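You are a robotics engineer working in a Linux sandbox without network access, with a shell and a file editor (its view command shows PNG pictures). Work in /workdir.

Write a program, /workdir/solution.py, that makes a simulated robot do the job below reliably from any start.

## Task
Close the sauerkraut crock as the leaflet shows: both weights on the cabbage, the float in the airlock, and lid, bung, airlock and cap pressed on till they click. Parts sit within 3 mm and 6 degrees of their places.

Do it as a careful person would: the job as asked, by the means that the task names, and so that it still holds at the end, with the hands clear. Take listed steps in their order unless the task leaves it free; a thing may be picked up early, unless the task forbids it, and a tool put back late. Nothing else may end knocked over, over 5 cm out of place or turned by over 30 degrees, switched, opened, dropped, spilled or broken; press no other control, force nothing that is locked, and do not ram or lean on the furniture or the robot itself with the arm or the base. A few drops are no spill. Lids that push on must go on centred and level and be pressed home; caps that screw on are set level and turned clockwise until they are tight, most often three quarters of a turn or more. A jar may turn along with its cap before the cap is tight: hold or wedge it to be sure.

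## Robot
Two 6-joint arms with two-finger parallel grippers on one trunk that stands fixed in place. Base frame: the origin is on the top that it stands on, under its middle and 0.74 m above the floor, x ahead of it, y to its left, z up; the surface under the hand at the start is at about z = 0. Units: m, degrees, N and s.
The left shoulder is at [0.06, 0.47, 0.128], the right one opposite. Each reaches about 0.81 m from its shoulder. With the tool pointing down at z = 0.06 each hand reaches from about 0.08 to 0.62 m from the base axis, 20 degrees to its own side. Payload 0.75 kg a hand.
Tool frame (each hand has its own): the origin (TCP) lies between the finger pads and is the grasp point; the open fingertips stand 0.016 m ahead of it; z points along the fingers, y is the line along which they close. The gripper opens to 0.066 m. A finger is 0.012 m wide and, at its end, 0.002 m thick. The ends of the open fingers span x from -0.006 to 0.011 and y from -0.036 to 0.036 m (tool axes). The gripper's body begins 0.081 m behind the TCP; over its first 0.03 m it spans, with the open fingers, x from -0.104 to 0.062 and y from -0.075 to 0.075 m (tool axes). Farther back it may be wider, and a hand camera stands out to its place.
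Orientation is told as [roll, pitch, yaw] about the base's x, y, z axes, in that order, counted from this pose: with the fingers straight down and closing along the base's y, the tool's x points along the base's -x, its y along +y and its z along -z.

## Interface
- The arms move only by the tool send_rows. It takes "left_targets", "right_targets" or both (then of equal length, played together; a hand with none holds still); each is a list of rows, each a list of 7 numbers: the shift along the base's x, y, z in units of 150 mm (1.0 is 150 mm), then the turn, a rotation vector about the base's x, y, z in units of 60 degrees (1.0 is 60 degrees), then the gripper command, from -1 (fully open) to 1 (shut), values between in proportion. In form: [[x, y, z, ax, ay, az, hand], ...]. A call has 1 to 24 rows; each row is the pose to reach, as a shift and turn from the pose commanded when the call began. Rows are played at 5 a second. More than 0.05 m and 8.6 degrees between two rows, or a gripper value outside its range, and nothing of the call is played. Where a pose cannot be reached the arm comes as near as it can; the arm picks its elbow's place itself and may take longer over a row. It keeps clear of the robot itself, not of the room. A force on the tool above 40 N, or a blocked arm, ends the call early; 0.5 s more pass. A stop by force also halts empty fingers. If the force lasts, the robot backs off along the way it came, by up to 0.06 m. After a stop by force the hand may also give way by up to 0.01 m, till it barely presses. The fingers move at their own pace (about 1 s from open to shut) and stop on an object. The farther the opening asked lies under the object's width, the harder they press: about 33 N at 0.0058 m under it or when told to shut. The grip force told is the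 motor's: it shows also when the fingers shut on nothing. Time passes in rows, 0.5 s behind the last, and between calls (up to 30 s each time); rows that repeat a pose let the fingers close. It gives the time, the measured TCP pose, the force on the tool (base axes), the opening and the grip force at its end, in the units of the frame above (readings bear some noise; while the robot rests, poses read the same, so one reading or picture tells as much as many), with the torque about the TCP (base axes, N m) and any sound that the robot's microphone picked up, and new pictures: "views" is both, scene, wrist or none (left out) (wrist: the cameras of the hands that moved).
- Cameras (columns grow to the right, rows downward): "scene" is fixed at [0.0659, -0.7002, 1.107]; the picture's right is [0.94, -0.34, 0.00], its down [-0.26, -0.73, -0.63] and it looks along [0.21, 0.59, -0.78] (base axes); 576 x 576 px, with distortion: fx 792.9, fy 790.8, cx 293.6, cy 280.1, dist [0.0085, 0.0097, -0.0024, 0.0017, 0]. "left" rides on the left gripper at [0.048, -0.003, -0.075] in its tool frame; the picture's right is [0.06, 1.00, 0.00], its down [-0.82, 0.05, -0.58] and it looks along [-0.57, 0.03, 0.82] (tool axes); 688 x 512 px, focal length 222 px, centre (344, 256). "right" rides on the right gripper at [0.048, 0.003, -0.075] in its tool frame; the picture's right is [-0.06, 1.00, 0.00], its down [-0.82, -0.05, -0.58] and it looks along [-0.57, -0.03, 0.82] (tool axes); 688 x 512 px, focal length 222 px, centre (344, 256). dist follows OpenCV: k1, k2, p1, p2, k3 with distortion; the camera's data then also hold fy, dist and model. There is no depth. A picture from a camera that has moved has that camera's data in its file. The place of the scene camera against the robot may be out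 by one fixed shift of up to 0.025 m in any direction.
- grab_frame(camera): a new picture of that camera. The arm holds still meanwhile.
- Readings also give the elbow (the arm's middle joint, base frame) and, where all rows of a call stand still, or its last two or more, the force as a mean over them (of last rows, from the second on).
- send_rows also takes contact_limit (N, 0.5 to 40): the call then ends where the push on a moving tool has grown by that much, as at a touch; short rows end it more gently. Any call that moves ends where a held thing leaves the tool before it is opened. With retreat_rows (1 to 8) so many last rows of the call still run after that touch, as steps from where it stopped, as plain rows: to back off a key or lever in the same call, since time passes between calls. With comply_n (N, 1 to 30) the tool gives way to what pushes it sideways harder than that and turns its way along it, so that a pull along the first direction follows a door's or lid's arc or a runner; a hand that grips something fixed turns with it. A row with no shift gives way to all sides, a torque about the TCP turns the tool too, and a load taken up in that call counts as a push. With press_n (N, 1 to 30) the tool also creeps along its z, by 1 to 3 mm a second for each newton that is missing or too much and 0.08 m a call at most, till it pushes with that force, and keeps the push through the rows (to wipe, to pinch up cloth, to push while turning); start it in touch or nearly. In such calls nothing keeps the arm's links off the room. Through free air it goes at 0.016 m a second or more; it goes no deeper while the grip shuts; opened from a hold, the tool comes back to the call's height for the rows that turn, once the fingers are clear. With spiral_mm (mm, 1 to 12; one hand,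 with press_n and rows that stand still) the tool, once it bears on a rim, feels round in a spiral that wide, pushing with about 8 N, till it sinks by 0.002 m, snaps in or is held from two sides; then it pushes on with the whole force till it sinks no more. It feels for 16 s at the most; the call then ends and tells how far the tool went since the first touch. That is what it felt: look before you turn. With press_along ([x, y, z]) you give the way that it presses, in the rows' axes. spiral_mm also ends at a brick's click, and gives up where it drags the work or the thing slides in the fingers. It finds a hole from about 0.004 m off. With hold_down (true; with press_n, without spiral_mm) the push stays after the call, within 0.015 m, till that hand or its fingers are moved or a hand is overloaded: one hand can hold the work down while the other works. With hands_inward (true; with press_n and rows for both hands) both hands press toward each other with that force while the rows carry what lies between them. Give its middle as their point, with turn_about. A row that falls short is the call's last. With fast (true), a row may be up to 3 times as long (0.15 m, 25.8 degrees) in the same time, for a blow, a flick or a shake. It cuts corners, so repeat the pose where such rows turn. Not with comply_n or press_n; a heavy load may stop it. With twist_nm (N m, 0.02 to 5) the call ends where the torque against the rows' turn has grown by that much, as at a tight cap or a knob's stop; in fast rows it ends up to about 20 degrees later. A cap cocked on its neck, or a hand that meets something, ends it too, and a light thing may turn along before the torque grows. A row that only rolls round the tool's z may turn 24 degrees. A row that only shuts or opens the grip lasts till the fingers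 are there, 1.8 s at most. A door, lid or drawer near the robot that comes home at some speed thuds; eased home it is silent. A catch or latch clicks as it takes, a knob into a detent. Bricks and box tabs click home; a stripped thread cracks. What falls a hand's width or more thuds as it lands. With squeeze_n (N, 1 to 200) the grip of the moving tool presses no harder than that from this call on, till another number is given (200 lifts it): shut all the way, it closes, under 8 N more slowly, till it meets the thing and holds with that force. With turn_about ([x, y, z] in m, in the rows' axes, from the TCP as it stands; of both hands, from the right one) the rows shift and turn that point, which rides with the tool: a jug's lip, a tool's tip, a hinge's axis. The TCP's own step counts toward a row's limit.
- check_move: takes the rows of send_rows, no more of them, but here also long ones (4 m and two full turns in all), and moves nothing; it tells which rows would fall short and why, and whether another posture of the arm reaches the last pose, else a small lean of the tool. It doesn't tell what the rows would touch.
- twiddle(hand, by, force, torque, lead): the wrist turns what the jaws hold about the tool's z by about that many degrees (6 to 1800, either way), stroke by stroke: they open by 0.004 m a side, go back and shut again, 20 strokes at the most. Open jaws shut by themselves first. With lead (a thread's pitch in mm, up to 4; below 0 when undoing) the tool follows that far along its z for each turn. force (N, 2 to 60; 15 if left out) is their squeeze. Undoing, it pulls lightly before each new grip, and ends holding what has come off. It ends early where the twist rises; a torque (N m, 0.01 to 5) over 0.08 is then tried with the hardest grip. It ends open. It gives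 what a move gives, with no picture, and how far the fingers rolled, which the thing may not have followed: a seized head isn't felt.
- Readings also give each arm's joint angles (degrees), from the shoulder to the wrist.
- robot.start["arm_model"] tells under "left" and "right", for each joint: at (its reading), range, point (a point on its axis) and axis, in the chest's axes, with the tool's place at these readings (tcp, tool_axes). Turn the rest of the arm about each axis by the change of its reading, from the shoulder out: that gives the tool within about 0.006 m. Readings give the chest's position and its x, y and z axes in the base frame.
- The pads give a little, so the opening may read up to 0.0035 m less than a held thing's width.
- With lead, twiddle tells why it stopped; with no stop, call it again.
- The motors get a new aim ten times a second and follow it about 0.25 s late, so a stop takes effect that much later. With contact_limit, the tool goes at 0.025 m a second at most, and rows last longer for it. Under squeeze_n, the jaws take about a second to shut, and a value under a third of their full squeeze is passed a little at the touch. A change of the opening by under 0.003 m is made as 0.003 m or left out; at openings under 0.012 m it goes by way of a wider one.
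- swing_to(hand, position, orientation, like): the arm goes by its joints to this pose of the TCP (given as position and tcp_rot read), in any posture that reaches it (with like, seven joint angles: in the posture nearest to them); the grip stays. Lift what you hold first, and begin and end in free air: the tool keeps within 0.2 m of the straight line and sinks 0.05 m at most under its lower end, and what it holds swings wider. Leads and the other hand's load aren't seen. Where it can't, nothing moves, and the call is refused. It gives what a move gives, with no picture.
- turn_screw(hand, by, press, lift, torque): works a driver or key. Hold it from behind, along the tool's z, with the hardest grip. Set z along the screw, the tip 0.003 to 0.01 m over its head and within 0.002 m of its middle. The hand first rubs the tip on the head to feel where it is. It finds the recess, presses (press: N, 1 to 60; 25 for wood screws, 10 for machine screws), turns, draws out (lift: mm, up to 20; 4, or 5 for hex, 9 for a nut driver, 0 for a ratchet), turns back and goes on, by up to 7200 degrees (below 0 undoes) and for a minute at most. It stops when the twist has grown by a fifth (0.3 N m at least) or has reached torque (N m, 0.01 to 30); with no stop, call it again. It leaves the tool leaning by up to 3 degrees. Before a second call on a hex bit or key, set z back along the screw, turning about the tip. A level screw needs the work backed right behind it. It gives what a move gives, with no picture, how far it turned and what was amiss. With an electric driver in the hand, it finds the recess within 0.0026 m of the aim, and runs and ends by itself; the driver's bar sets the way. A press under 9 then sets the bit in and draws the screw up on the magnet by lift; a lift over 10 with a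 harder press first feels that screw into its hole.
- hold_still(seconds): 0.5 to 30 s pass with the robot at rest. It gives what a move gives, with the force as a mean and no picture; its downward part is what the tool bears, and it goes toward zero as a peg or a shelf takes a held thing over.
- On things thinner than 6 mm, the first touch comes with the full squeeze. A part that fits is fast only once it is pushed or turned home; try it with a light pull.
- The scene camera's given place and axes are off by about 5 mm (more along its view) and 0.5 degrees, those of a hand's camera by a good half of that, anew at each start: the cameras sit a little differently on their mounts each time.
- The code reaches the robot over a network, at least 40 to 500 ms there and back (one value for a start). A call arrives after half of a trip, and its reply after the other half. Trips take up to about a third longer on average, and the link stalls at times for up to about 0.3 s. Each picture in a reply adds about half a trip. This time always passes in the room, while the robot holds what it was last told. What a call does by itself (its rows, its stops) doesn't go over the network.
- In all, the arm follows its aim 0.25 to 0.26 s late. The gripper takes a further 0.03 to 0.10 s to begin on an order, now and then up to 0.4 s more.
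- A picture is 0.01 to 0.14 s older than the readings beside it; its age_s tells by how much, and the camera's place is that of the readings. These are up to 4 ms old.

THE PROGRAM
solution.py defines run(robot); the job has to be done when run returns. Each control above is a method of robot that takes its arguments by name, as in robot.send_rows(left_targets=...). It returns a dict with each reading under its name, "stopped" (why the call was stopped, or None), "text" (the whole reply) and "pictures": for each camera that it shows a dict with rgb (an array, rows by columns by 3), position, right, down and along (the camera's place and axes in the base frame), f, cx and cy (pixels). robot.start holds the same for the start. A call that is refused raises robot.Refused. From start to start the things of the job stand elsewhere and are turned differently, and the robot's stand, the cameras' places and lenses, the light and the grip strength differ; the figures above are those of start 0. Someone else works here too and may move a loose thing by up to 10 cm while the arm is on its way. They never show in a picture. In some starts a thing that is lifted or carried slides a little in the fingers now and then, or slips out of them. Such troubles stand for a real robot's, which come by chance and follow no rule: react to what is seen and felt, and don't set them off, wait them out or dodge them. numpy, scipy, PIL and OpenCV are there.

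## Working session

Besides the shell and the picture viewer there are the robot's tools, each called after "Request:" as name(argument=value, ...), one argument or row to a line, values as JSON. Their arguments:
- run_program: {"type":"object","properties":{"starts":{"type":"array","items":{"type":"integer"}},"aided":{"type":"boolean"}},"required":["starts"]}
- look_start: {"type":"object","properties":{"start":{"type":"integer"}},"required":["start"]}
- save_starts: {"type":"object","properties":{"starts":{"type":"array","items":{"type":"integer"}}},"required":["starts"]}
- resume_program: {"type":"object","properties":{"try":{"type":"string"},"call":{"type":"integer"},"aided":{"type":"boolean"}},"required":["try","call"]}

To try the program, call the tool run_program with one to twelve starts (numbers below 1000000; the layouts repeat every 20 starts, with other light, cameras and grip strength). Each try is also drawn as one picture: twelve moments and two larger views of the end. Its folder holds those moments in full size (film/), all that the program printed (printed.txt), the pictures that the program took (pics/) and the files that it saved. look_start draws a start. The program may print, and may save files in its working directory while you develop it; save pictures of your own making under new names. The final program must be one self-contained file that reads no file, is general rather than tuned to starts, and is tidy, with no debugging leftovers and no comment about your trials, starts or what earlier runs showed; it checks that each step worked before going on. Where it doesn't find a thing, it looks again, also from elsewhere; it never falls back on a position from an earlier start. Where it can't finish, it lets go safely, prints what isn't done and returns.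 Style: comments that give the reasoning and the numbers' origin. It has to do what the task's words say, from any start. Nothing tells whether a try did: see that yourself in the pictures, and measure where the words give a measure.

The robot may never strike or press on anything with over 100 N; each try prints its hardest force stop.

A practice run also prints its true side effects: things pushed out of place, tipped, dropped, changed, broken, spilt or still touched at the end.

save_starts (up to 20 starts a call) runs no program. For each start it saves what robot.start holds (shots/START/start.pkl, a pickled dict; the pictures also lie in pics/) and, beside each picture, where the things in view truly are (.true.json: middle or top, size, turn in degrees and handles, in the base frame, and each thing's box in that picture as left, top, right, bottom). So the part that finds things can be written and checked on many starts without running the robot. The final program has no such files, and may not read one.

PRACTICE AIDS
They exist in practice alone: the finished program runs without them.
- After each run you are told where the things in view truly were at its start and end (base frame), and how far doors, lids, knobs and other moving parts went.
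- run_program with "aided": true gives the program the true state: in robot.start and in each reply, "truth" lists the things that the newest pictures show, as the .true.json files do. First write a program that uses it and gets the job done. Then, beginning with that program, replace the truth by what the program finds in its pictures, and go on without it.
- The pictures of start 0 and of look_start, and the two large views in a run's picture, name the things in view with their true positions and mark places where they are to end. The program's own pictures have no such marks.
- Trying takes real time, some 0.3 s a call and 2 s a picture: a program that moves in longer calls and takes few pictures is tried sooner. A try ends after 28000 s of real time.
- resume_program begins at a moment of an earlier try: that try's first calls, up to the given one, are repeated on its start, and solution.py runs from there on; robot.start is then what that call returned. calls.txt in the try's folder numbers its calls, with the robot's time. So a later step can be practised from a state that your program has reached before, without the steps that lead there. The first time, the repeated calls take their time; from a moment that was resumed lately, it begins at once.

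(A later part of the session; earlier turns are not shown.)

```bash
cd /workdir/dev; cat src/40_world.py src/50_arm.py
```

```text
# ---------------------------------------------------------------------------
# What is known of the room.  The readings are off by degrees, mostly through
# fixed zero errors of the joints, so these errors and the parts' places are
# solved for together, from all sightings at once.
# ---------------------------------------------------------------------------
# Spreads of an arm's unknowns: six joint zeros, the camera's seat, the shoulder's place.
ARM_SPREAD = np.r_[np.array([0.6, 0.6, 0.6, 3, 3, 3]) * DEG, [1.5 * MM] * 3, [0.4 * DEG] * 3, [2 * MM] * 3]
UNKNOWNS = {"left": np.arange(15), "right": np.arange(15, 30)}
# What that model leaves unexplained in a sighting.
SIGHTING_FLOOR = np.diag(np.repeat([0.3 * MM, 0.1 * DEG], 3) ** 2)
# How far a part may be from where it was found or put: (shifts, turns) along the base's axes.
FOUND = ((0.03, 0.03, 0.3 * MM), (0.2 * DEG, 0.2 * DEG, 20 * DEG))
NUDGED = ((4 * MM, 4 * MM, 0.3 * MM), (0.2 * DEG, 0.2 * DEG, 5 * DEG))
ASKEW = ((4 * MM, 4 * MM, 6 * MM), (6 * DEG, 6 * DEG, 6 * DEG))
# Share of a model's edge points that have to lie on edges of the picture.
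GOOD_SUPPORT = 0.6
CELL = 0.01
TABLE = np.stack(np.meshgrid(np.arange(-0.1, 0.9, CELL), np.arange(-0.75, 0.75, CELL), [0.0], indexing="ij"), -1)[:, :, 0]


def convincing(result):
    return result is not None and result.seen > 12 and result.support > GOOD_SUPPORT


class Part:
    """A thing of the job, with the sightings of it since it last moved."""

    def __init__(self, shape, pose, spread):
        self.shape = shape
        self.restart(pose, spread)

    def restart(self, pose, spread):
        self.pose = self.anchor = pose
        self.level = spread is not ASKEW  # whether it is known to lie flat
        self.prior = belief(pose, shift(self.middle), *spread)
        self.sightings = []

    @property
    def middle(self):
        return carry(self.pose, self.shape.middle)


class World:
    def __init__(self):
        self.parts = []
        self.past = []  # earlier places of parts, whose sightings still calibrate the arms
        self.errors = np.zeros(30)
        self.covariance = np.diag(np.tile(ARM_SPREAD, 2) ** 2)
        self.seat = dict(CAMERA_MOUNT)  # each camera against its own fingers
        self.seat_support = dict.fromkeys(SIDES, 0.0)
        self.tints = {side: [] for side in SIDES}
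        self.bare = np.zeros(TABLE.shape[:2], bool)
        self.watched = self.bare.copy()
        self.room = np.ones(self.bare.shape)

    def flange(self, side, q):
        errors = self.errors[UNKNOWNS[side]]
        return shift(errors[12:]) @ forward(side, q + errors[:6])

    def camera(self, side, q):
        return self.flange(side, q) @ from_twist(self.errors[UNKNOWNS[side]][6:12]) @ self.seat[side]

    def tool(self, side, q):
        """Where the fingers' frame truly is at these readings."""
        return self.camera(side, q) @ inv(self.seat[side])

    def joints(self, side, tool):
        """The readings at which the fingers' frame is at these poses, and the arm's span there."""
        errors = self.errors[UNKNOWNS[side]]
        q, span = inverse(side, shift(-errors[12:]) @ tool @ inv(from_twist(errors[6:12])), FULL_REACH - 0.02)
        return q - errors[:6], span

    def balls(self, side, q, gap):
        return arm_balls(side, q + self.errors[UNKNOWNS[side]][:6], gap)

    def levers(self, side, q, pose):
        """How each of the arm's unknowns moves what it sees at this pose, in that pose's axes."""
        point, flange = pose[..., :3, 3], self.flange(side, q)
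        axes = flange[..., :3, :3]
        swung = np.cross(axes, (point - flange[..., :3, 3])[..., None], axis=-2)
        joints = jacobian(side, q + self.errors[UNKNOWNS[side]][:6], point)
        shifts = np.concatenate([joints[..., :3, :], axes, swung, np.eye(3) + 0 * axes], -1)
        turns = np.concatenate([joints[..., 3:, :], 0 * axes, axes, 0 * axes], -1)
        back = np.swapaxes(pose[..., :3, :3], -1, -2)
        return np.concatenate([back @ shifts, back @ turns], -2)

    def solve(self):
        """Least squares over all sightings, with less and less weight on those that disagree."""
        parts = self.parts + self.past
        own = 30 + np.arange(6 * len(parts)).reshape(-1, 6)
        for tolerance in (1e5, 1e3, 100, 25, 25):
            normal = np.zeros((30 + own.size,) * 2)
            gradient = np.r_[self.errors / np.tile(ARM_SPREAD, 2) ** 2, np.zeros(own.size)]
            normal[:30, :30] = np.diag(np.tile(ARM_SPREAD, 2) ** -2)
            for part, index in zip(parts, own):
                normal[np.ix_(index, index)] = part.prior
                gradient[index] = part.prior @ to_twist(inv(part.anchor) @ part.pose)
            for side in SIDES:
                records = [(index, part.pose, *sighting[1:]) for part, index in zip(parts, own)
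                           for sighting in part.sightings if sighting[0] == side]
                if not records:
                    continue
                index, pose, q, seen, weight = map(np.array, zip(*records))
                miss = to_twist(inv(pose) @ self.camera(side, q) @ seen)
                weight = weight / (1 + np.einsum("ni,nij,nj->n", miss, weight, miss) / tolerance)[:, None, None]
                rows = np.zeros((len(miss), 6, len(gradient)))
                rows[:, :, UNKNOWNS[side]] = self.levers(side, q, pose)
                rows[np.arange(len(miss))[:, None], np.arange(6), index] = -1
                weighted = (weight @ rows).reshape(-1, len(gradient))
                normal += rows.reshape(weighted.shape).T @ weighted
                gradient += weighted.T @ miss.ravel()
            self.covariance = inv(normal)
            step = -self.covariance @ gradient
            self.errors += step[:30]
            for part, index in zip(parts, own):
                part.pose = part.pose @ from_twist(step[index])

    def doubt(self, side, q, part):
        """Covariance of where the part should appear to this camera, in the part's axes."""
        index = np.r_[UNKNOWNS[side], 30 + 6 * self.parts.index(part) + np.arange(6)]
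        rows = np.c_[self.levers(side, q, part.pose), -np.eye(6)]
        return rows @ self.covariance[np.ix_(index, index)] @ rows.T

    def add(self, part):
        self.parts.append(part)
        self.solve()
        return part

    def remove(self, part):
        """The part is in a hand now, or gone."""
        if len(part.sightings) > 1:
            self.past.append(copy.copy(part))
        self.parts.remove(part)
        self.solve()

    def move(self, part, pose, spread):
        self.remove(part)
        part.restart(pose, spread)
        self.add(part)

    def record(self, view, part, result):
        weight = np.linalg.solve(np.eye(6) + result.information @ SIGHTING_FLOOR, result.information)
        part.sightings.append((view.side, view.q, inv(view.pose) @ result.unbiased, weight))

    def aim(self, view):
        view.pose, view.tool = self.camera(view.side, view.q), self.tool(view.side, view.q)
        if self.tints[view.side]:
            view.tint = np.median(self.tints[view.side], axis=0)

    def find_fingers(self, view):
        """Seat the camera against the open fingers; it may be off by up to 9 mm, most along its view."""
        self.aim(view)
        guesses = view.pose @ inv(CAMERA_MOUNT[view.side]) @ shift(
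            np.array(list(itertools.product((-4, 0, 4), (-4, 0, 4), (-7, -2, 2, 7)))) * MM)
        results = [fit(view, Fingers(view.gap), guess, belief(guess, guess, 4 * MM, 0.3 * DEG), None, slide=8)
                   for guess in guesses]
        best = max(filter(None, results), key=lambda result: result.support, default=None)
        if best and best.support > max(0.8, self.seat_support[view.side]):
            self.seat[view.side], self.seat_support[view.side] = inv(best.pose) @ view.pose, best.support
        self.aim(view)

    def learn_tint(self, view):
        """The table's colour: the commonest one in the space that the arms work in."""
        pixels, depth = view.project(TABLE[20:65, 25:125].reshape(-1, 3))
        pixels = pixels[(depth > 0) & ~view.sample(view.masked, pixels, True)]
        shades = view.shades[tuple(np.rint(pixels).astype(int).T[::-1])]
        if len(shades) > 300:
            tint = np.median(shades, axis=0)
            for _ in range(4):
                tint = np.average(shades, 0, np.exp(-norm((shades - tint) / [0.03, 0.05, 0.4], axis=1) ** 2) + 1e-9)
            self.tints[view.side].append(tint)

    def things(self, view, but=None):
        """All that may hide a part in this view, as (shape, pose)."""
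        return [(part.shape, part.pose) for part in self.parts if part is not but] + view.carried

    def track(self, view, part, spread=None):
        """Fit a part where it is believed to be, or within a further spread of that; None if it isn't there."""
        doubt = self.doubt(view.side, view.q, part) + 6 * SIGHTING_FLOOR
        if spread:
            doubt += inv(belief(part.pose, shift(part.middle), *spread))
        slide = 2.5 * np.sqrt(np.linalg.eigvalsh(doubt[:3, :3])[-1]) * view.focal / norm(part.middle - view.pose[:3, 3])
        # The float shows through the airlock's wall.
        others = view.carried if part.shape is FLOAT and part.middle[2] > RIM else self.things(view, but=part)
        near = fit(view, part.shape, part.pose, inv(doubt), others, 3)
        far = fit(view, part.shape, part.pose, inv(doubt), others, min(slide, 25)) if slide > 5 else None
        # A shadow's border can pass for an edge, so a fit farther off has to be clearly better.
        if convincing(far) and not (convincing(near) and near.support > far.support - 0.05):
            return far
        return near if convincing(near) else None

    def update(self, view, parts):
        """Record those of the parts that show where they are believed to be, and return their fits."""
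        results = {part: self.track(view, part) for part in parts}
        for part, result in results.items():
            if result:
                self.record(view, part, result)
        self.solve()
        self.aim(view)
        return results

    def check_stem(self, views, part):
        """But for its stem a lying airlock looks the same either way round.  Returns whether it had to be turned."""
        barrel = shift(Z * CUP.tubes[0, 2:].mean())
        turned = part.pose @ barrel @ turn(0, np.pi) @ inv(barrel)
        wrong = sum(stem_evidence(view, turned) - stem_evidence(view, part.pose) for view in views) > 3
        if wrong:
            part.restart(turned, NUDGED)
            self.solve()
        return wrong

    def discover(self, views, shape, rests, askew=False):
        """Places where these views show such a part, other than the known ones; the best attested first.

        Each is a list of (merit, view, Fit), again the best first."""
        finds = []
        for view in views:
            self.aim(view)
            tilt = np.sqrt(np.trace(self.covariance[np.ix_(*[UNKNOWNS[view.side][3:5]] * 2)]))
            slack = (0.012, 12 * DEG) if askew else (2 * MM + 0.2 * tilt, 0.5 * DEG + tilt)
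            results = detect(view, shape, rests, self.things(view), slack)
            finds += [(merit, view, result) for merit, result in results]
        places = []
        for find in sorted(finds, key=lambda each: -each[0]):
            middle = carry(find[2].pose, shape.middle)
            if any(part.shape.distance(carry(inv(part.pose), middle)) < -3 * MM
                   or (part.shape is shape and norm(part.middle - middle) < 0.025) for part in self.parts):
                continue
            for place in places:
                if norm(carry(place[0][2].pose, shape.middle) - middle) < 0.02 + 0.4 * shape.radius:
                    place.append(find)
                    break
            else:
                places.append([find])
        # A merit of 2 is a perfect match; look-alikes get about 1.3.
        return sorted(places, key=lambda place: -sum(max(merit - 1.3, 0.01) ** 2 for merit, _, _ in place))

    def map_table(self, view):
        """Note which cells show bare table.  room is the distance to the nearest that never did."""
        pixels, depth = view.project(TABLE)
        covered = view.masked.copy()
        for shape, pose in self.things(view):
            covered |= view.silhouette(shape.pieces, pose)
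        covered = cv2.dilate(covered.astype(np.uint8), np.ones((9, 9))) > 0
        # Closing the mask takes out the grain and the joints between the planks.
        table = cv2.morphologyEx(view.coloured("table").astype(np.uint8), cv2.MORPH_CLOSE, np.ones((5, 5)))
        table = cv2.morphologyEx(table, cv2.MORPH_OPEN, np.ones((9, 9))) > 0
        watched = (depth > 0.05) & ~view.sample(covered, pixels, True)
        self.watched |= watched
        self.bare |= watched & view.sample(table, pixels, False)
        taken = ndimage.binary_opening(self.watched & ~self.bare, np.ones((2, 2)))
        if taken.any():
            self.room = (ndimage.distance_transform_edt(~taken) - ndimage.distance_transform_edt(taken)) * CELL

    def room_at(self, points):
        index = np.moveaxis((points - TABLE[0, 0])[..., :2] / CELL, -1, 0)
        return ndimage.map_coordinates(self.room, index, order=1, mode="nearest")


# ---------------------------------------------------------------------------
# Moving.
# ---------------------------------------------------------------------------
class Setback(Exception):
    """A step went wrong in a way that another attempt may mend."""


# The longest row: a little under the interface's 0.05 m and 8.6 degrees.
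ROW = np.array([0.042, 7.2 * DEG])
ROW_UNITS = np.repeat([0.15, 60 * DEG], 3)
# N m for each radian that a joint is held back from its aim, from the torque readings under a push.
STIFFNESS = np.array([60, 230, 250, 22, 80, 12])
FULL_SQUEEZE = 200  # the interface's number for no limit
FORCE_STOP = 40  # N at which the robot ends a call
# What counts as the same miss in a fine move: sideways, in height, in tilt and in turn.
FINE = np.array([0.3 * MM, 0.3 * MM, MM, DEG, DEG, 0.5 * DEG])


def dead_band(q):
    """How far friction lets each joint rest behind its aim: half the motion lost when it turns back.

    The shoulder's grows with its load, that is with the wrist's reach.  The wrist joints run freely."""
    reach = norm(links("left", q)[3][..., :2, 3] - SHOULDER["left"][:2], axis=-1)
    return (np.array([0.26, 0.05, 0.45, 0, 0, 0]) + 1.45 * reach[..., None] * np.eye(6)[1]) * DEG


def length_of(twist):
    """How far a twist shifts, and how far it turns."""
    return np.stack([norm(twist[..., :3], axis=-1), norm(twist[..., 3:], axis=-1)], -1)


def densely(path, step):
    """Joint angles along straight legs through the path, at most a step apart."""
    legs = [np.linspace(start, end, 2 + int(abs(end - start).max() / step))[1:] for start, end in zip(path, path[1:])]
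    return np.vstack([path[0], *legs])


class Arm:
    def __init__(self, robot, world, side):
        self.robot, self.world, self.side = robot, world, side
        self.offsets = []  # of the camera's reading from the tool's, which has a small fixed error
        self.read(robot.start)
        self.aim = self.q  # the joint angles that the motors are aiming at
        self.lead = np.zeros(6)  # how far friction keeps them behind that, by the way that they last moved
        self.grip = -1.0
        self.load = None  # the part in the fingers
        self.in_hand = None  # its pose in the tool frame
        self.clicks = 0

    def read(self, reply):
        turned = Rotation.from_euler("xyz", reply[self.side + "_tcp_rot"], degrees=True).as_matrix()
        self.reading = axes_pose(turned, reply[self.side + "_position"]) @ TOOL_DOWN
        offset = np.median(self.offsets, axis=0) if self.offsets else np.zeros(6)
        self.q = inverse(self.side, nudged(self.reading, offset))[0]
        self.gap = reply[self.side + "_finger_gap"]
        self.force = np.array(reply[self.side + "_force"])

    @property
    def tool(self):
        return self.world.tool(self.side, self.q)

    def send(self, aims, **options):
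        """Play joint aims as rows.  Returns why the robot stopped early, if it did."""
        for first in range(0, len(aims), 24):
            batch = np.array(aims[first:first + 24])
            rows = between(forward(self.side, self.aim), forward(self.side, batch)) / ROW_UNITS
            rows = np.c_[rows, np.full(len(rows), self.grip)]
            try:
                reply = self.robot.send_rows(**{self.side + "_targets": rows.tolist()}, views="none", **options)
            except self.robot.Refused as refusal:
                raise Setback(f"a move of the {self.side} arm was refused: {refusal}") from refusal
            self.read(reply)
            self.clicks += "snap" in reply["text"] or "click" in reply["text"]
            for aim, band in zip(batch, dead_band(batch)):
                self.aim, self.lead = aim, np.clip(self.lead + aim - self.aim, -band, band)
            # After a stop, or a row that fell short, the robot counts from where the tool is.
            if reply["stopped"] or "out of reach" in reply["text"]:
                self.aim, self.lead = self.q, np.zeros(6)
                return reply["stopped"] or "out of reach"
        return None

    def follow(self, path, pace=1.0, rest=1):
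        """Move through free air along a path of joint angles, easing in and out, at this share of the top speed."""
        path = densely([self.q, *path], 0.25 * DEG)
        leads = [self.lead]
        for step, band in zip(np.diff(path, axis=0), dead_band(path[1:])):
            leads.append(np.clip(leads[-1] + 5 * step, -band, band))
        aims = np.vstack([self.aim, (path + leads)[1:]])
        poses = forward(self.side, aims)
        progress = np.r_[0, np.cumsum((length_of(between(poses[:-1], poses[1:])) / ROW).max(1) + 1e-9)]
        share = np.linspace(0, 1, 2 + int(1.5 * progress[-1] / pace))[1:]
        marks = np.r_[3 * share**2 - 2 * share**3, np.ones(rest)] * progress[-1]
        stopped = self.send(np.stack([np.interp(marks, progress, joint) for joint in aims.T], 1))
        if stopped:
            raise Setback(f"the {self.side} arm was stopped: {stopped}")
        # What lag there is beyond the dead band is sag; counting from here allows for it.
        self.aim = self.q + self.lead

    def glide(self, tool, pace=0.3):
        """Move straight to a pose through free air; it lands within some millimetres."""
        step = between(self.tool, tool)
        shares = np.linspace(0, 1, 2 + int((length_of(step) / [0.01, 3 * DEG]).max()))[1:]
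        path = self.world.joints(self.side, nudged(self.tool, np.outer(shares, step)))[0]
        self.follow(np.clip(path, Q_LOW - 5 * DEG, Q_HIGH + 3 * DEG), pace)

    def rise(self, height):
        self.glide(raised(self.tool, height))

    def levers(self, spot):
        return jacobian(self.side, self.q + self.world.errors[UNKNOWNS[self.side]][:6], carry(self.tool, spot))

    def lower(self, tool, spot, within=MM, step=7 * MM):
        """Come down to a pose in short steps, with a spot of the tool frame kept right over its place.

        The three big joints stick by millimetres whenever they turn back, so each keeps to its way
        unless it is far out, and the wrist mends the rest.  It ends early where the hand stops
        following, at about 10 N.  Returns how high the spot still is."""
        stalls, behind = 0, 0.0
        for _ in range(8 + int(length_of(between(self.tool, tool))[0] / step)):
            miss = between(self.tool @ shift(spot), tool @ shift(spot))
            height, aside, levers = -miss[2], norm(miss[:2]), self.levers(spot)
            if (aside < within and height < MM) or (stalls > 1 and behind > min(9 * MM, 2 * height)):
                break
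            way = np.linalg.solve(levers, miss)
            far = abs(way) > (0.3 if height > 9 * MM else 0.9) * DEG
            lead = np.sign(np.where(far | (self.lead == 0), way, self.lead)) * dead_band(self.q)
            # Less than the whole rest is asked for, since a joint that breaks loose adds to it.
            drop = min(step, height if height < 3 * MM else 0.7 * height)
            if aside > within + 0.2 * height or (lead * self.lead < 0).any():
                drop = min(drop, 0.2 * height)
            wanted = np.r_[0.8 * miss[:2], -drop, 0.5 * miss[3:]]
            change = lsq_linear(np.vstack([levers / FINE[:, None], np.eye(6) / (4 * DEG)]), np.r_[wanted / FINE, 0 * FINE],
                                (np.where(lead > 0, 0, -4 * DEG), np.where(lead < 0, 0, 4 * DEG))).x
            if self.send([self.aim + change + lead - self.lead] * 3):
                break
            asked, sunk = -levers[2] @ change, height + between(self.tool @ shift(spot), tool @ shift(spot))[2]
            behind = max(0, behind + asked - sunk)
            stalls = stalls + 1 if sunk < 0.3 * asked or asked < 0.5 * MM < behind else 0
        return -between(self.tool @ shift(spot), tool @ shift(spot))[2]

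    def press(self, spot, travel, shove=False):
        """Push straight down at a spot, harder and harder, until something clicks.  Returns whether it did.

        Each joint's aim runs ahead by just what makes it bear its share, so the hand neither
        tips nor pushes sideways.  The push ends if the spot sinks by more than this travel.
        The force reading includes friction, so the robot's stop can come too soon for a stiff
        fit; a shove adds the last 15 N in a single row, which the stop is too slow to prevent."""
        clicks, start, height = self.clicks, self.aim, carry(self.tool, spot)[2]
        down = np.linalg.solve(self.levers(spot), -np.eye(6)[2])
        per_newton = -self.levers(spot)[2] / STIFFNESS
        stopped, sunk = None, 0.0
        for force in np.arange(5, 60, 4):
            aim = start + sunk * down + force * per_newton
            stopped = self.send([(self.aim + aim) / 2, aim, aim])
            sunk = np.clip(height - carry(self.tool, spot)[2], sunk, sunk + 6 * MM)
            if stopped or self.clicks > clicks or sunk > travel:
                break
            if norm(self.force) > FORCE_STOP - 6:
                stopped = self.send([aim + 15 * per_newton] * 3) if shove else None
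                break
        if not stopped:
            self.send(np.linspace(self.aim, start + sunk * down, 7)[1:])
        return self.clicks > clicks

    def set_gap(self, gap, squeeze=FULL_SQUEEZE):
        """Open or shut the fingers to this gap; at 0 they grip with the squeeze given."""
        self.grip = float(np.clip(1 - 2 * gap / OPEN_GAP, -1, 1))
        self.send([self.aim] * 5, squeeze_n=squeeze)
```

```bash
cd /workdir/dev; cat src/60_plan.py
```

```text
# ---------------------------------------------------------------------------
# Planning: which hand takes a part how, and by which way it gets there.
# ---------------------------------------------------------------------------
# The spot on the pads that bears on a part, and how far the pads' corners reach beyond it.
PAD = FINGER_MIDDLE + Z * 0.012
PAD_AHEAD, PAD_ASIDE = FINGER_TIP - PAD[2], 5.5 * MM
# For each part: the width that is gripped, the height down to which the fingertips may
# go (2 to 3 mm above what lies below them), the gap to come with, and the squeeze in N.
# The rubber and the thin plastic are held lightly, so that they keep their shape.
Hold = namedtuple("Hold", "width lowest opening squeeze")
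HOLDS = {WEIGHT: Hold(12 * MM, 17.5 * MM, 36 * MM, FULL_SQUEEZE),
         LID: Hold(46 * MM, 22.5 * MM, OPEN_GAP, FULL_SQUEEZE),
         BUNG: Hold(36 * MM, 18 * MM, 60 * MM, 9), CUP: Hold(37 * MM, 46 * MM, 60 * MM, 14),
         FLOAT: Hold(23 * MM, 26 * MM, 50 * MM, 12), CAP: Hold(44 * MM, 3 * MM, OPEN_GAP, 14)}
SPINS = turn(2, np.arange(-180, 180, 10) * DEG)
HOVER = 0.05
RELEASE = 0.01  # how much wider than the part the fingers open to let it go
# The arms' stands reach this far to the sides; beyond them there may be a wall.
SIDE_ROOM = 0.6
# The mast between the arms, as (x, y, z, radius).
MAST = np.array([(-0.2 * z, 0, z, 0.05) for z in np.arange(0, 0.5, 0.04)])
FINGER_BALLS, HAND_BALLS = 12, len(hand_balls(0))

Plan = namedtuple("Plan", "cost part arm grasp goal")


def spins_of(shape):
    return SPINS if shape.round else np.eye(4)[None]


def grasps_for(shape):
    """Tool poses in the part's frame, at every lean about the line on which the fingers close."""
    leans = (np.arange(-50, 51, 10) if shape in (WEIGHT, LID) else np.arange(-180, 180, 7.5)) * DEG
    heights = HOLDS[shape].lowest + PAD_AHEAD * abs(np.cos(leans)) + PAD_ASIDE * abs(np.sin(leans))
    poses = aimed(np.outer(heights, Z) + shape.middle * Y, 0, leans) @ shift(-PAD)
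    if shape.round:
        return poses
    return np.vstack([poses, shift(shape.middle) @ turn(2, np.pi) @ shift(-shape.middle) @ poses])


GRASPS = {shape: grasps_for(shape) for shape in LOOSE}


class Planner:
    def __init__(self, world, arms):
        self.world, self.arms = world, arms
        self.shunned = []  # tool poses at which something went wrong

    def other(self, arm):
        return self.arms[1 - self.arms.index(arm)]

    def parked(self, arm):
        """Out at the arm's own side, high enough to be over everything, looking across the table."""
        out = np.sign(SHOULDER[arm.side][1])
        return self.world.joints(arm.side, aimed([0.32, out * 0.45, 0.29], -out * 70 * DEG, 0))[0]

    def room_for(self, points, but=()):
        """Distance from points to the table and to all that stands on it.

        What stands on the unknown patches is taken to be 3 cm high at their edge and to
        rise from there as steeply as the leaflet does."""
        aside = self.world.room_at(points)
        room = np.minimum(points[..., 2], np.maximum(aside, (points[..., 2] - 0.03 + 2 * aside) / np.sqrt(5)))
        for part in self.world.parts:
            if part not in but:
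                room = np.minimum(room, part.shape.distance(carry(inv(part.pose), points)))
        return room

    def clearance(self, arm, q, gap, other_q, but=()):
        """The least room around the arm.  All but the fingers' ends count as 5 mm thicker."""
        centres, radii = self.world.balls(arm.side, q, gap)
        radii = radii + 5 * MM * (np.arange(len(radii)) >= FINGER_BALLS)
        room = SIDE_ROOM + 5 * MM - abs(centres[..., 1])
        room[..., :HAND_BALLS] = np.minimum(room[..., :HAND_BALLS], self.room_for(centres[..., :HAND_BALLS, :], but))
        others, sizes = self.world.balls(self.other(arm).side, other_q, OPEN_GAP)
        for centre, size in zip(np.vstack([others[FINGER_BALLS:], MAST[:, :3]]), np.r_[sizes[FINGER_BALLS:], MAST[:, 3]]):
            room = np.minimum(room, norm(centres - centre, axis=-1) - size)
        return (room - radii).min(-1)

    def effort(self, arm, tools, gap, but=()):
        """How awkward it is to come down to these tool poses; infinite where it can't be done."""
        q, span = self.world.joints(arm.side, np.stack([tools, raised(tools, HOVER)]))
        spare = np.minimum(q - Q_LOW, Q_HIGH - q).min((0, -1))
        stretch = FULL_REACH - span.max(0)
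        # Jaws that aren't level would meet a lying part one before the other.
        askew, lean = tools[..., 2, 1], lean_of(tools @ TOOL_DOWN)
        possible = (spare > 0) & (stretch > 0.01) & (abs(askew) < 0.3) & (lean < 100 * DEG)
        room = np.full(possible.shape, -1.0)
        room[possible] = self.clearance(arm, q[:, possible], gap, self.parked(self.other(arm)), but).min(0)
        # The forearm's roll is the softest joint, so the tool should lean in the arm's plane.
        cost = (0.02 / np.maximum(stretch, 0.01) + np.exp(-spare / (5 * DEG)) + 3 * np.sin(q[0, ..., 3]) ** 2
                + 0.05 * q[0, ..., 5] ** 2 + lean**2 + 200 * askew**2 + 3 * np.exp(-np.maximum(room, 0) / 0.004))
        for tool in self.shunned:
            near = norm(tools[..., :3, 3] - tool[:3, 3], axis=-1) < 0.08
            cost = cost + 2 * near * np.exp(-norm(tools[..., :3, :3] - tool[:3, :3], axis=(-2, -1)) ** 2 / 0.4)
        return np.where(room > 0, cost, np.inf)

    def efforts(self, part, pose, gap):
        """The effort for each arm, each turn about a round part's axis and each grasp, with the part at a pose."""
        tools = pose @ spins_of(part.shape)[:, None] @ GRASPS[part.shape]
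        return np.array([self.effort(arm, tools, gap, [part]) for arm in self.arms])

    def plans(self, part, goals):
        """For each goal, the best plan to take the part there."""
        hold, plans = HOLDS[part.shape], []
        taking = self.efforts(part, part.pose, hold.opening)
        for goal in goals:
            costs = taking.min(1) + self.efforts(part, goal, hold.width + RELEASE).min(1)
            arm, grasp = np.unravel_index(costs.argmin(), costs.shape)
            spin = spins_of(part.shape)[taking[arm, :, grasp].argmin()]
            plans.append(Plan(costs.min(), part, self.arms[arm], spin @ GRASPS[part.shape][grasp], goal))
        return plans

    def spare_places(self, part):
        """Poses in which the part could be laid on bare table, with room for the fingers around it."""
        spots = TABLE[::7, ::7][self.world.bare[::7, ::7]]
        spots = spots[(spots[:, 0] > 0.15) & (spots[:, 0] < 0.55) & (abs(spots[:, 1]) < 0.45)]
        room = self.world.room_at(spots)
        for other in self.world.parts:
            if other is not part:
                room = np.minimum(room, norm((spots - other.middle)[:, :2], axis=1) - other.shape.radius)
        spots = spots[np.argsort(-room)[:max(3, np.count_nonzero(room > max(part.shape.radius, 0.04) + 0.04))]][:24]
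        rests = RESTS[part.shape][:1] + [rest for rest in RESTS[part.shape][1:] if lies(rest) and upturned(part.pose)]
        return np.array([shift(spot) @ spin @ rest for rest in rests for spot in spots
                         for spin in (SPINS[::4] if lies(rest) or not part.shape.round else SPINS[:1])])

    def relay(self, part, goals):
        """The plan to lay the part where it is best taken anew, for one of the goals; its cost is that of both ways."""
        hold, places = HOLDS[part.shape], self.spare_places(part)
        taking = self.efforts(part, part.pose, hold.opening).min(1)
        putting = np.min([self.efforts(part, goal, hold.width + RELEASE).min(1) for goal in goals], axis=0)
        stopping = np.array([self.efforts(part, place, hold.opening).min(1) for place in places])
        costs = (taking + stopping).min((1, 2)) + (stopping + putting).min((1, 2))
        return self.plans(part, [places[costs.argmin()]])[0]._replace(cost=costs.min())

    def route(self, arm, end):
        """Joint angles for a way up, across and down: the lowest with room to spare."""
        ends = np.array([arm.q, end])
        tools = self.world.tool(arm.side, ends)
        far = norm(tools[0, :3, 3] - tools[1, :3, 3]) > 0.08
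        best = None
        for height in ([] if far else [0.0]) + [0.17, 0.21, 0.25, 0.29, 0.33]:
            tops = shift(np.outer(np.maximum(height - tools[:, 2, 3], 0), Z)) @ tools
            path = [ends[0], *np.clip(self.world.joints(arm.side, tops)[0], Q_LOW, Q_HIGH), ends[1]]
            q = densely(path, 2 * DEG)
            room = self.clearance(arm, q, arm.gap, self.other(arm).q)
            along = self.world.tool(arm.side, q)
            if arm.load:
                outline = carry(along @ arm.in_hand, np.vstack(arm.load.shape.pieces)[::3])
                room = np.minimum(room, self.room_for(outline).min(-1))
            # Near its ends the way can't have more room than they have.
            gone = norm(along[:, None, :3, 3] - tools[:, :3, 3], axis=-1)
            shortfall = (np.minimum(0.03, (room[[0, -1]] + 0.25 * gone).min(1)) - room).max()
            if best is None or shortfall < best[0] - 2 * MM:
                best = shortfall, room.min(), path
            if shortfall < 3 * MM:
                break
        return best[2][1:]
```

```bash
cd /workdir/dev; cat src/70_job.py
```

```text
# ---------------------------------------------------------------------------
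# The job.
# ---------------------------------------------------------------------------
# The leaflet's order.  For each part: the height of the mouth that it goes into, and the heights of
# its lower end when the fingers let go and when it is in place.  They follow from the parts' sizes.
# The fingers don't fit into the airlock, so they let the float go with their tips 2 mm over its rim.
# For a part that has to click, push is the gap and the height at which the fingertips can press on it:
# beside the lid's collar, around the bung's hole, just inside the airlock's rim, on top of the cap.
Step = namedtuple("Step", "shape mouth release seat push")
STEPS = [Step(shape, *np.multiply(heights, MM), push and tuple(np.multiply(push, MM))) for shape, heights, push in [
    (WEIGHT, (135, 98, 98), None), (WEIGHT, (135, 98, 98), None), (LID, (135, 127, 127), (66, 147)),
    (BUNG, (163, 149, 149), (22, 175)), (CUP, (175, 153, 153), (18, 222)), (FLOAT, (230, 206, 189), None),
    (CAP, (230, 217, 217), (12, 233))]]
LID_STEP, LID_TOP, TUBE_TOP = STEPS[2], 147 * MM, 222 * MM
# Where to try, along and across the camera's view, if a part catches on an edge.  The
# fits have 1 to 1.5 mm of play, and a picture tells the distance least well.
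PROBES = np.array([(0, 0), (2.2, 0), (-2.2, 0), (0, 2.2), (0, -2.2)]) * MM
# Poses of the left hand for a look round, as (x, y, z, heading, lean); the right hand's
# are their mirror images.  They cover the table and turn every wrist joint.
SURVEY = [(0.25, 0.22, 0.28, -15, 12), (0.38, 0.2, 0.27, -125, 0), (0.22, 0.1, 0.28, 35, -10),
          (0.36, 0.22, 0.27, 110, 8), (0.34, 0.3, 0.28, -95, 20)]
# A plan that costs more than this has the arm at a limit or the hand close to something.
AWKWARD = 10
ATTEMPTS = 20


class Missing(Setback):
    """A part isn't where it was."""

    def __init__(self, part):
        super().__init__(f"the {part.shape.name} isn't where it was")
        self.part = part


class Job:
    def __init__(self, robot):
        self.robot = robot
        self.world = World()
        self.arms = [Arm(robot, self.world, side) for side in SIDES]
        self.planner = Planner(self.world, self.arms)
        self.crock = Part(CROCK, shift(0.35 * X), FOUND)  # its shape grows by all that has clicked onto it
        self.fitted = []  # the parts of the steps that are done
        self.last_seen = {}  # where to begin looking for a shape that is missing
        self.chosen = None  # the pose that the part in hand was taken for
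        self.setback = None  # the last one, until the hands are clear of it

    # -- looking ------------------------------------------------------------

    def view_of(self, arm, picture):
        view = View(arm.side, picture, arm.gap)
        arm.q = view.q
        arm.offsets.append(between(arm.reading, view.read_tool))
        if self.world.seat_support[arm.side] < 0.95 and arm.grip == -1 and not arm.load:
            self.world.find_fingers(view)
        self.world.aim(view)
        other = self.planner.other(arm)
        view.mask_robot(*self.world.balls(other.side, other.q, other.gap))
        view.carried = [(each.load.shape, each.tool @ each.in_hand) for each in self.arms if each.load]
        return view

    def picture(self, arm):
        return self.view_of(arm, self.robot.grab_frame(camera=arm.side)["pictures"][arm.side])

    def pictures_from(self, arm, poses):
        views = []
        for pose in poses:
            pose = raised(pose, 0.03 if arm.load else 0.0)
            while self.planner.room_for(pose[None, :3, 3])[0] < HOVER:
                pose = raised(pose, 0.01)
            self.go_to(arm, pose)
            views.append(self.picture(arm))
        return views

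    def look_round(self, arm):
        """Pictures of the whole table; the arm ends parked."""
        out = np.sign(SHOULDER[arm.side][1])
        views = self.pictures_from(arm, [aimed([x, out * y, z], out * heading * DEG, lean * DEG)
                                         for x, y, z, heading, lean in SURVEY])
        self.park(arm)
        return views + [self.picture(arm)]

    def look_over(self, arm, place):
        """Pictures of a place and its surroundings, with the fingers hiding a different side in each."""
        way = (place - SHOULDER[arm.side])[:2]
        position = np.r_[SHOULDER[arm.side][:2] + way * np.clip(norm(way), 0.3, 0.42) / norm(way), 0.28]
        pose = aimed(position, np.arctan2(way[1], way[0]), np.clip(2 * (norm(way) - 0.4), 0, 0.5))
        return self.pictures_from(arm, pose @ turn(2, np.array([-50, 50]) * DEG))

    def survey(self):
        """Find the parts, calibrate both arms on them and map the rest of the table."""
        world = self.world
        views = [self.view_of(arm, self.robot.start["pictures"][arm.side]) for arm in self.arms]
        for arm in self.arms:
            self.park(arm)
        for arm in self.arms:
            views += self.look_round(arm)
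        for view in views:
            world.learn_tint(view)
        # The big parts come first: with the arms calibrated on them the small ones are told more surely.
        for shape in (CROCK, LID, WEIGHT, WEIGHT, CAP, BUNG, FLOAT, CUP):
            for place in world.discover(views, shape, RESTS[shape][:1])[:1]:
                part = world.add(Part(shape, levelled(shape, place[0][2].pose, RESTS[shape]), FOUND))
                for _, view, result in place if shape in (CROCK, LID) else place[:1]:
                    world.record(view, part, result)
                world.solve()
                if shape is CUP:
                    world.check_stem(views, part)
        # Now that all is known roughly, each sighting is made again from a close guess.
        for view in views:
            world.aim(view)
            for part in world.parts:
                part.sightings = [sighting for sighting in part.sightings if sighting[1] is not view.q]
            world.update(view, world.parts)
        for view in views:
            world.aim(view)
            world.map_table(view)
        self.crock = next((part for part in world.parts if part.shape is CROCK), self.crock)

    def search(self, shape, rests, near):
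        """Find a part afresh: around where it was last seen, then all over the table.

        It may rest in one of the given ways or, after a fall, askew on something else."""
        world, views = self.world, []
        arms = sorted(self.arms, key=lambda arm: norm(near - SHOULDER[arm.side]) + bool(arm.load))
        for thorough, arm in itertools.product((False, True), arms):
            views += self.look_round(arm) if thorough else self.look_over(arm, near)
            finds = [(place[0][0] - 0.1 * askew, askew, place[0][2].pose) for askew in (False, True)
                     for place in world.discover(views, shape, rests, askew)[:1]]
            merit, askew, pose = max(finds, key=lambda find: find[0], default=(0, False, None))
            if merit > 1.5:
                part = world.add(Part(shape, pose, ASKEW) if askew else Part(shape, levelled(shape, pose, rests), FOUND))
                if shape is CUP and lies(part.pose):
                    world.check_stem(views, part)
                for view in views:
                    world.aim(view)
                    world.update(view, [part])
                return part
        raise Setback(f"the {shape.name} is nowhere to be seen")

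    def find_crock(self):
        """Once the lid is on, the crock is known by that."""
        shape, height = (LID, LID_STEP.seat) if len(self.fitted) > 2 else (CROCK, 0.0)
        found = self.search(shape, [raised(RESTS[shape][0], height)], self.crock.middle)
        self.world.remove(found)
        self.relocate(self.world.add(self.crock), found.pose)

    def relocate(self, part, pose):
        """Believe a part to be at a new pose.  What lies in the crock goes with it."""
        if not part.level:
            return self.world.move(part, pose, ASKEW)
        pose = levelled(part.shape, pose, [part.anchor])
        if part is self.crock:
            for inside in set(self.fitted) & set(self.world.parts):
                self.relocate(inside, shift((pose - part.pose)[:3, 3]) @ inside.pose)
        self.world.move(part, pose, NUDGED)

    def refit_load(self, arm, view):
        """See how the part lies in the fingers now: it may have slid down or swung between the pads."""
        if arm.gap < HOLDS[arm.load.shape].width / 2:
            raise Setback(f"the {arm.load.shape.name} slipped out of the fingers")
        shape, held, pad = arm.load.shape, view.tool @ arm.in_hand, view.tool @ shift(PAD)
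        best = fit(view, shape, held, belief(held, pad, 0.3 * MM, 0.15 * DEG), [], 3)
        merit = best.support + 0.05 if best else 0
        for sunk, swung in itertools.product((0, 3, 7, 12), (0, -8, 8)) if merit < 0.95 else []:
            guess = raised(pad @ turn(1, swung * DEG) @ inv(pad) @ held, -sunk * MM)
            prior = belief(guess, pad, np.array([2, 1, 2]) * MM, np.array([1, 3, 2]) * DEG)
            result = fit(view, shape, guess, prior, [], 12)
            if result and result.support - 0.003 * (sunk + abs(swung)) > merit:
                best, merit = result, result.support - 0.003 * (sunk + abs(swung))
        if merit < 0.45:
            raise Setback(f"the {shape.name} doesn't show in the fingers")
        arm.in_hand = inv(view.tool) @ best.pose
        view.carried = [(shape, best.pose)]
        return best

    def look(self, arm, *wanted):
        """Take a picture and bring everything in it up to date.  The wanted parts have to show."""
        world, view = self.world, self.picture(arm)
        if arm.load:
            self.refit_load(arm, view)
        for part in wanted:
            here, nearby = world.track(view, part), world.track(view, part, NUDGED if part.level else ASKEW)
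            if nearby and nearby.support > (here.support + 0.08 if here else 0):
                self.relocate(part, nearby.pose)
        results = world.update(view, world.parts)
        for part in wanted:
            if not results[part]:
                raise Missing(part)
        return view

    # -- moving -------------------------------------------------------------

    def travel(self, arm, q):
        arm.follow(self.planner.route(arm, q), pace=0.8 if arm.load else 1.0, rest=2)

    def go_to(self, arm, tool):
        self.park(self.planner.other(arm))
        self.travel(arm, np.clip(self.world.joints(arm.side, tool)[0], Q_LOW, Q_HIGH))

    def away(self, arm):
        return abs(arm.q - self.planner.parked(arm)).max() > 6 * DEG

    def park(self, arm):
        if self.away(arm):
            self.travel(arm, self.planner.parked(arm))

    # -- handling -----------------------------------------------------------

    def take(self, plan):
        arm, part, hold = plan.arm, plan.part, HOLDS[plan.part.shape]
        arm.set_gap(hold.opening)
        self.go_to(arm, raised(part.pose @ plan.grasp, HOVER))
        view = self.look(arm, part)
        if part.shape is CUP and lies(part.pose) and self.world.check_stem([view], part):
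            raise Setback("the airlock lies the other way round")
        arm.glide(raised(part.pose @ plan.grasp, 0.6 * HOVER))
        self.look(arm, part)
        if arm.lower(part.pose @ plan.grasp, PAD, step=9 * MM) > 3 * MM:
            raise Setback(f"the fingers met something beside the {part.shape.name}")
        arm.set_gap(0, hold.squeeze)
        if not 0.65 * hold.width < arm.gap < hold.width + 5 * MM:
            raise Missing(part)
        # The pads draw the part to their middle, but it still stands on its floor.
        view = self.picture(arm)
        drawn = self.world.track(view, part, NUDGED if part.level else ASKEW)
        arm.load, arm.in_hand = part, inv(view.tool) @ (drawn.pose if drawn else part.pose)
        self.world.remove(part)
        arm.rise(HOVER)

    def best_goal(self, arm, goals):
        """Of these poses for the load, and their turns about its axis, the one that the arm reaches best."""
        goals = (np.asarray(goals)[:, None] @ spins_of(arm.load.shape)).reshape(-1, 4, 4)
        costs = self.planner.effort(arm, goals @ inv(arm.in_hand), arm.gap + RELEASE)
        return goals[costs.argmin()] if np.isfinite(costs.min()) else None

    def let_go(self, arm):
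        """Open the fingers a little, rise clear of the part, and open them wide."""
        part, arm.load = arm.load, None
        arm.set_gap(min(HOLDS[part.shape].width + RELEASE, OPEN_GAP))
        arm.rise(0.045)
        arm.set_gap(OPEN_GAP)

    def leave(self, arm, pose, spread):
        """Let the load go, and see that it has come to rest at about this pose."""
        part = arm.load
        part.restart(pose, spread)
        self.world.add(part)
        self.let_go(arm)
        self.look(arm, part)

    def set_aside(self, arm, places):
        shape, goal = arm.load.shape, self.best_goal(arm, places)
        if goal is None:
            raise Setback(f"there is no place to lay the {shape.name} down")
        self.go_to(arm, raised(goal, 0.03) @ inv(arm.in_hand))
        self.look(arm)
        if arm.lower(goal @ inv(arm.in_hand), carry(arm.in_hand, shape.middle), within=4 * MM, step=9 * MM) > 5 * MM:
            raise Setback(f"the {shape.name} met something on its way down to the table")
        self.leave(arm, levelled(shape, arm.tool @ arm.in_hand, RESTS[shape]), NUDGED)

    # -- the leaflet's steps --------------------------------------------------

    def on_axis(self, height):
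        return shift(carry(self.crock.pose, Z * height))

    def goals_for(self, step):
        """The poses in which to let the part go.  The first weight may be turned any way; the second faces it."""
        if step.shape is not WEIGHT:
            return [self.on_axis(step.release)]
        if self.fitted:
            return [self.on_axis(step.release) @ turn(2, yaw_of(self.fitted[0].pose) + np.pi)]
        return self.on_axis(step.release) @ SPINS

    def loose(self, shape):
        return [part for part in self.world.parts if part.shape is shape and part not in self.fitted]

    def sits(self, part, step, within):
        """Whether a part lies within this distance of its place, and within the task's 6 degrees less a margin."""
        facing = step.shape is WEIGHT and self.fitted and part is not self.fitted[0]
        yaw = yaw_of(self.fitted[0].pose) + np.pi if facing else yaw_of(part.pose)
        miss = between(part.pose @ shift(part.shape.middle),
                       self.on_axis(step.seat) @ turn(2, yaw) @ shift(part.shape.middle))
        return (length_of(miss) < [within, 5 * DEG]).all()

    def plan_for(self, step):
        goals, parts = self.goals_for(step), self.loose(step.shape)
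        # One that lies amiss in the crock is in the way of the other.
        parts = [part for part in parts if part.middle[2] > CABBAGE][:1] or parts
        options = [self.planner.plans(part, goals) for part in parts]
        if len(options) == 2:
            # The turn of the first weight has to suit the second too.
            costs = np.minimum([[plan.cost for plan in plans] for plans in options], 2 * AWKWARD)
            totals = 1.01 * costs + np.roll(costs[::-1], len(goals) // 2, axis=1)
            return sum(options, [])[totals.argmin()]
        return min(options[0], key=lambda plan: plan.cost)

    def insert(self, arm, step, goal):
        """Bring the load over its seat, lower it in and, if it is a push fit, press it home."""
        part, clicks, release = arm.load, arm.clicks, goal[2, 3] - self.crock.pose[2, 3]

        def over(height, aside=(0, 0)):
            """The tool's pose with the load at this height, and this far off the axis along the camera's view."""
            tool = self.on_axis(height) @ turn(2, yaw_of(goal)) @ inv(arm.in_hand)
            across = tool[:3, 1] * [1, 1, 0]
            return shift(aside[0] * np.cross(across, Z) + aside[1] * across) @ tool

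        wanted = [self.crock]
        if step.shape is LID:
            # The lid hides the crock once it is over it, so the last look at the crock is from beside it.
            hover = over(step.mouth + 0.04)
            self.go_to(arm, shift(0.16 * hover[:3, 1] * np.sign(hover[:3, 1] @ (arm.tool - hover)[:3, 3])) @ hover)
            self.look(arm, wanted.pop())
        self.go_to(arm, over(step.mouth + 0.035))
        self.look(arm, *wanted)
        # A weight passes the rim a little towards the crock's middle, where it has room to spare.
        inset = shift(-2 * MM * goal[:3, 1] * (step.shape is WEIGHT))
        entered = max(release + 2.5 * MM, step.mouth - 0.012)
        for probe in PROBES:
            arm.lower(inset @ over(step.mouth + 7 * MM, probe), arm.in_hand[:3, 3], step=9 * MM)
            self.look(arm, *wanted)
            depth = step.mouth - entered - arm.lower(inset @ over(entered, probe), arm.in_hand[:3, 3])
            if depth > 3 * MM:
                break
            arm.rise(0.025)
        else:
            raise Setback(f"the {step.shape.name} keeps catching on an edge")
        short = arm.lower(over(release, probe), arm.in_hand[:3, 3], within=2 * MM if step.push else MM)
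        if step.shape is FLOAT and abs(release + short - TUBE_TOP) < 4 * MM < short:
            # Its two ends look alike, but only the open one goes over the airlock's inner tube.
            arm.in_hand = arm.in_hand @ shift(FLOAT.middle) @ turn(0, np.pi) @ shift(-FLOAT.middle)
            raise Setback("the float is upside down")
        if short > 4 * MM and not step.push:
            raise Setback(f"the {step.shape.name} doesn't go all the way in")
        if step.push and arm.clicks == clicks:
            arm.set_gap(0)
            arm.press(PAD, short + 4 * MM)
        if step.push and arm.clicks > clicks:
            self.fasten(part, step)
            self.let_go(arm)
            self.look(arm, self.crock)
        else:
            self.leave(arm, self.on_axis(step.seat) @ turn(2, yaw_of(goal)), ASKEW if step.push else NUDGED)

    def push_home(self, part, step):
        """Press on a part with the fingertips, which can push harder than the pads can hold."""
        gap, height = step.push
        leans = np.arange(-40, 41, 10) * DEG
        # A leaning finger bears with a corner of its end.
        spots = FINGER_MIDDLE + FINGER_TIP * Z + np.outer(np.sign(leans) * PAD_ASIDE, X)
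        tools = self.on_axis(height) @ SPINS[:, None] @ aimed(np.zeros(3), 0, leans) @ shift(-spots)
        costs = np.array([self.planner.effort(arm, tools, gap, [self.crock, part]) for arm in self.arms])
        if not np.isfinite(costs.min()):
            raise Setback(f"neither hand can press on the {step.shape.name}")
        side, spin, lean = np.unravel_index(costs.argmin(), costs.shape)
        arm, grip = self.arms[side], inv(self.crock.pose) @ tools[spin, lean]
        arm.set_gap(OPEN_GAP)
        self.go_to(arm, raised(self.crock.pose @ grip, 0.04))
        self.look(arm, self.crock, part)
        arm.set_gap(gap)
        clicks = arm.clicks
        short = arm.lower(self.crock.pose @ grip, spots[lean])
        if arm.clicks == clicks and short < 0.01:
            arm.press(spots[lean], short + 6 * MM, shove=True)
        if arm.clicks == clicks:
            raise Setback(f"the {step.shape.name} doesn't click")
        self.world.remove(part)
        self.fasten(part, step)
        arm.rise(0.045)
        arm.set_gap(OPEN_GAP)
        self.look(arm, self.crock)

    def fasten(self, part, step):
        """A part that has clicked is one with the crock from now on, and what it covers can be forgotten."""
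        self.world.remove(self.crock)
        for covered in set(self.fitted) & set(self.world.parts):
            self.world.remove(covered)
        self.crock.shape = self.crock.shape.topped(part.shape, step.seat)
        self.crock.restart(levelled(self.crock.shape, self.crock.pose, [np.eye(4)]), NUDGED)
        self.world.add(self.crock)
        self.fitted.append(part)

    def find_all(self, step):
        """Make sure that the crock and the parts for this step are known."""
        if self.crock not in self.world.parts:
            self.find_crock()
        held = sum(bool(arm.load) for arm in self.arms)
        while len(self.loose(step.shape)) + held < STEPS[len(self.fitted):].count(step):
            floor = step.seat if step.shape in (WEIGHT, LID) else LID_TOP
            rests = RESTS[step.shape] + [raised(rest, floor) for rest in RESTS[step.shape]]
            rests.append(raised(resting(step.shape, UPRIGHT), step.seat))
            self.search(step.shape, rests, self.last_seen.get(step.shape, self.crock.middle))

    def fetch(self, step):
        """Take a part for this step; or, where that is awkward, first lay it somewhere better."""
        goals, plan = self.goals_for(step), self.plan_for(step)
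        relay = self.planner.relay(plan.part, goals) if plan.cost > AWKWARD else plan
        if not np.isfinite(min(plan.cost, relay.cost)):
            raise Setback(f"neither hand can take the {step.shape.name} to its place")
        if relay.cost < plan.cost:
            self.take(relay)
            self.look(relay.arm)
            self.set_aside(relay.arm, [relay.goal])
        else:
            self.take(plan)
            self.chosen = plan.goal

    def attempt(self, step, tries):
        """Get one move further with a step, from whatever state things are in."""
        self.find_all(step)
        arm = next((arm for arm in self.arms if arm.load), None)
        if arm:
            self.look(arm)
            goals = [self.chosen] if step.shape is WEIGHT and not self.fitted else self.goals_for(step)
            # A part that is held lower down than planned has to be let go that much higher up.
            lifts = np.arange(0, step.mouth - step.release - 5 * MM, 2 * MM)[:4]
            found = (self.best_goal(arm, raised(np.array(goals), lift)) for lift in lifts)
            goal = next((goal for goal in found if goal is not None), None)
            tries["insert"] += 1
            # After two goes in vain, a fresh grip may do better.
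            if goal is None or tries["insert"] > 2:
                return self.set_aside(arm, self.planner.spare_places(arm.load))
            return self.insert(arm, step, goal)
        tries["insert"] = 0
        for part in self.loose(step.shape):
            if not step.push and self.sits(part, step, 2.6 * MM):
                return self.fitted.append(part)
            if step.push and self.sits(part, step, 6 * MM) and tries["push"] < 2:
                tries["push"] += 1
                return self.push_home(part, step)
        tries["push"] = 0
        return self.fetch(step)

    def recover(self, setback):
        """Note what is missing, and get the hands clear of what went wrong."""
        if isinstance(setback, Missing) and setback.part in self.world.parts:
            self.last_seen[setback.part.shape] = setback.part.middle
            self.world.remove(setback.part)
        for arm in filter(self.away, self.arms):
            self.planner.shunned.append(arm.tool)
            arm.send([arm.aim] * 3)
            if arm.load and arm.gap < HOLDS[arm.load.shape].width / 2:
                self.last_seen[arm.load.shape], arm.load = arm.tool[:3, 3], None
            if not arm.load and arm.grip == 1:
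                arm.set_gap(arm.gap + RELEASE)
            arm.rise(0.04)
            if not arm.load:
                arm.set_gap(OPEN_GAP)

    def persist(self, action, done, limit):
        """Repeat an action, recovering from its setbacks, until it is done or the limit is reached."""
        for _ in range(limit):
            if done():
                break
            try:
                if self.setback:
                    self.recover(self.setback)
                self.setback = None
                action()
            except (Setback, np.linalg.LinAlgError) as setback:
                print(f"Setback: {setback}")
                self.setback = setback
        return done()

    def withdraw(self):
        """Lay down what is still held, and park both hands."""
        for arm in self.arms:
            if arm.load:
                self.set_aside(arm, self.planner.spare_places(arm.load))
        for arm in self.arms:
            self.park(arm)

    def work(self):
        self.persist(self.survey, lambda: self.world.parts, 3)
        for number, step in enumerate(STEPS):
            tries = Counter()
            if not self.persist(lambda: self.attempt(step, tries), lambda: len(self.fitted) > number, ATTEMPTS):
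                break
        clear = self.persist(self.withdraw, lambda: not any(arm.load or self.away(arm) for arm in self.arms), 4)
        left = [step.shape.name for step in STEPS[len(self.fitted):]]
        print(f"Not done: {', '.join(left)}." if left else "The crock is closed.")
        if not clear:
            print("Not done: getting both hands empty and clear.")


def run(robot):
    Job(robot).work()
```

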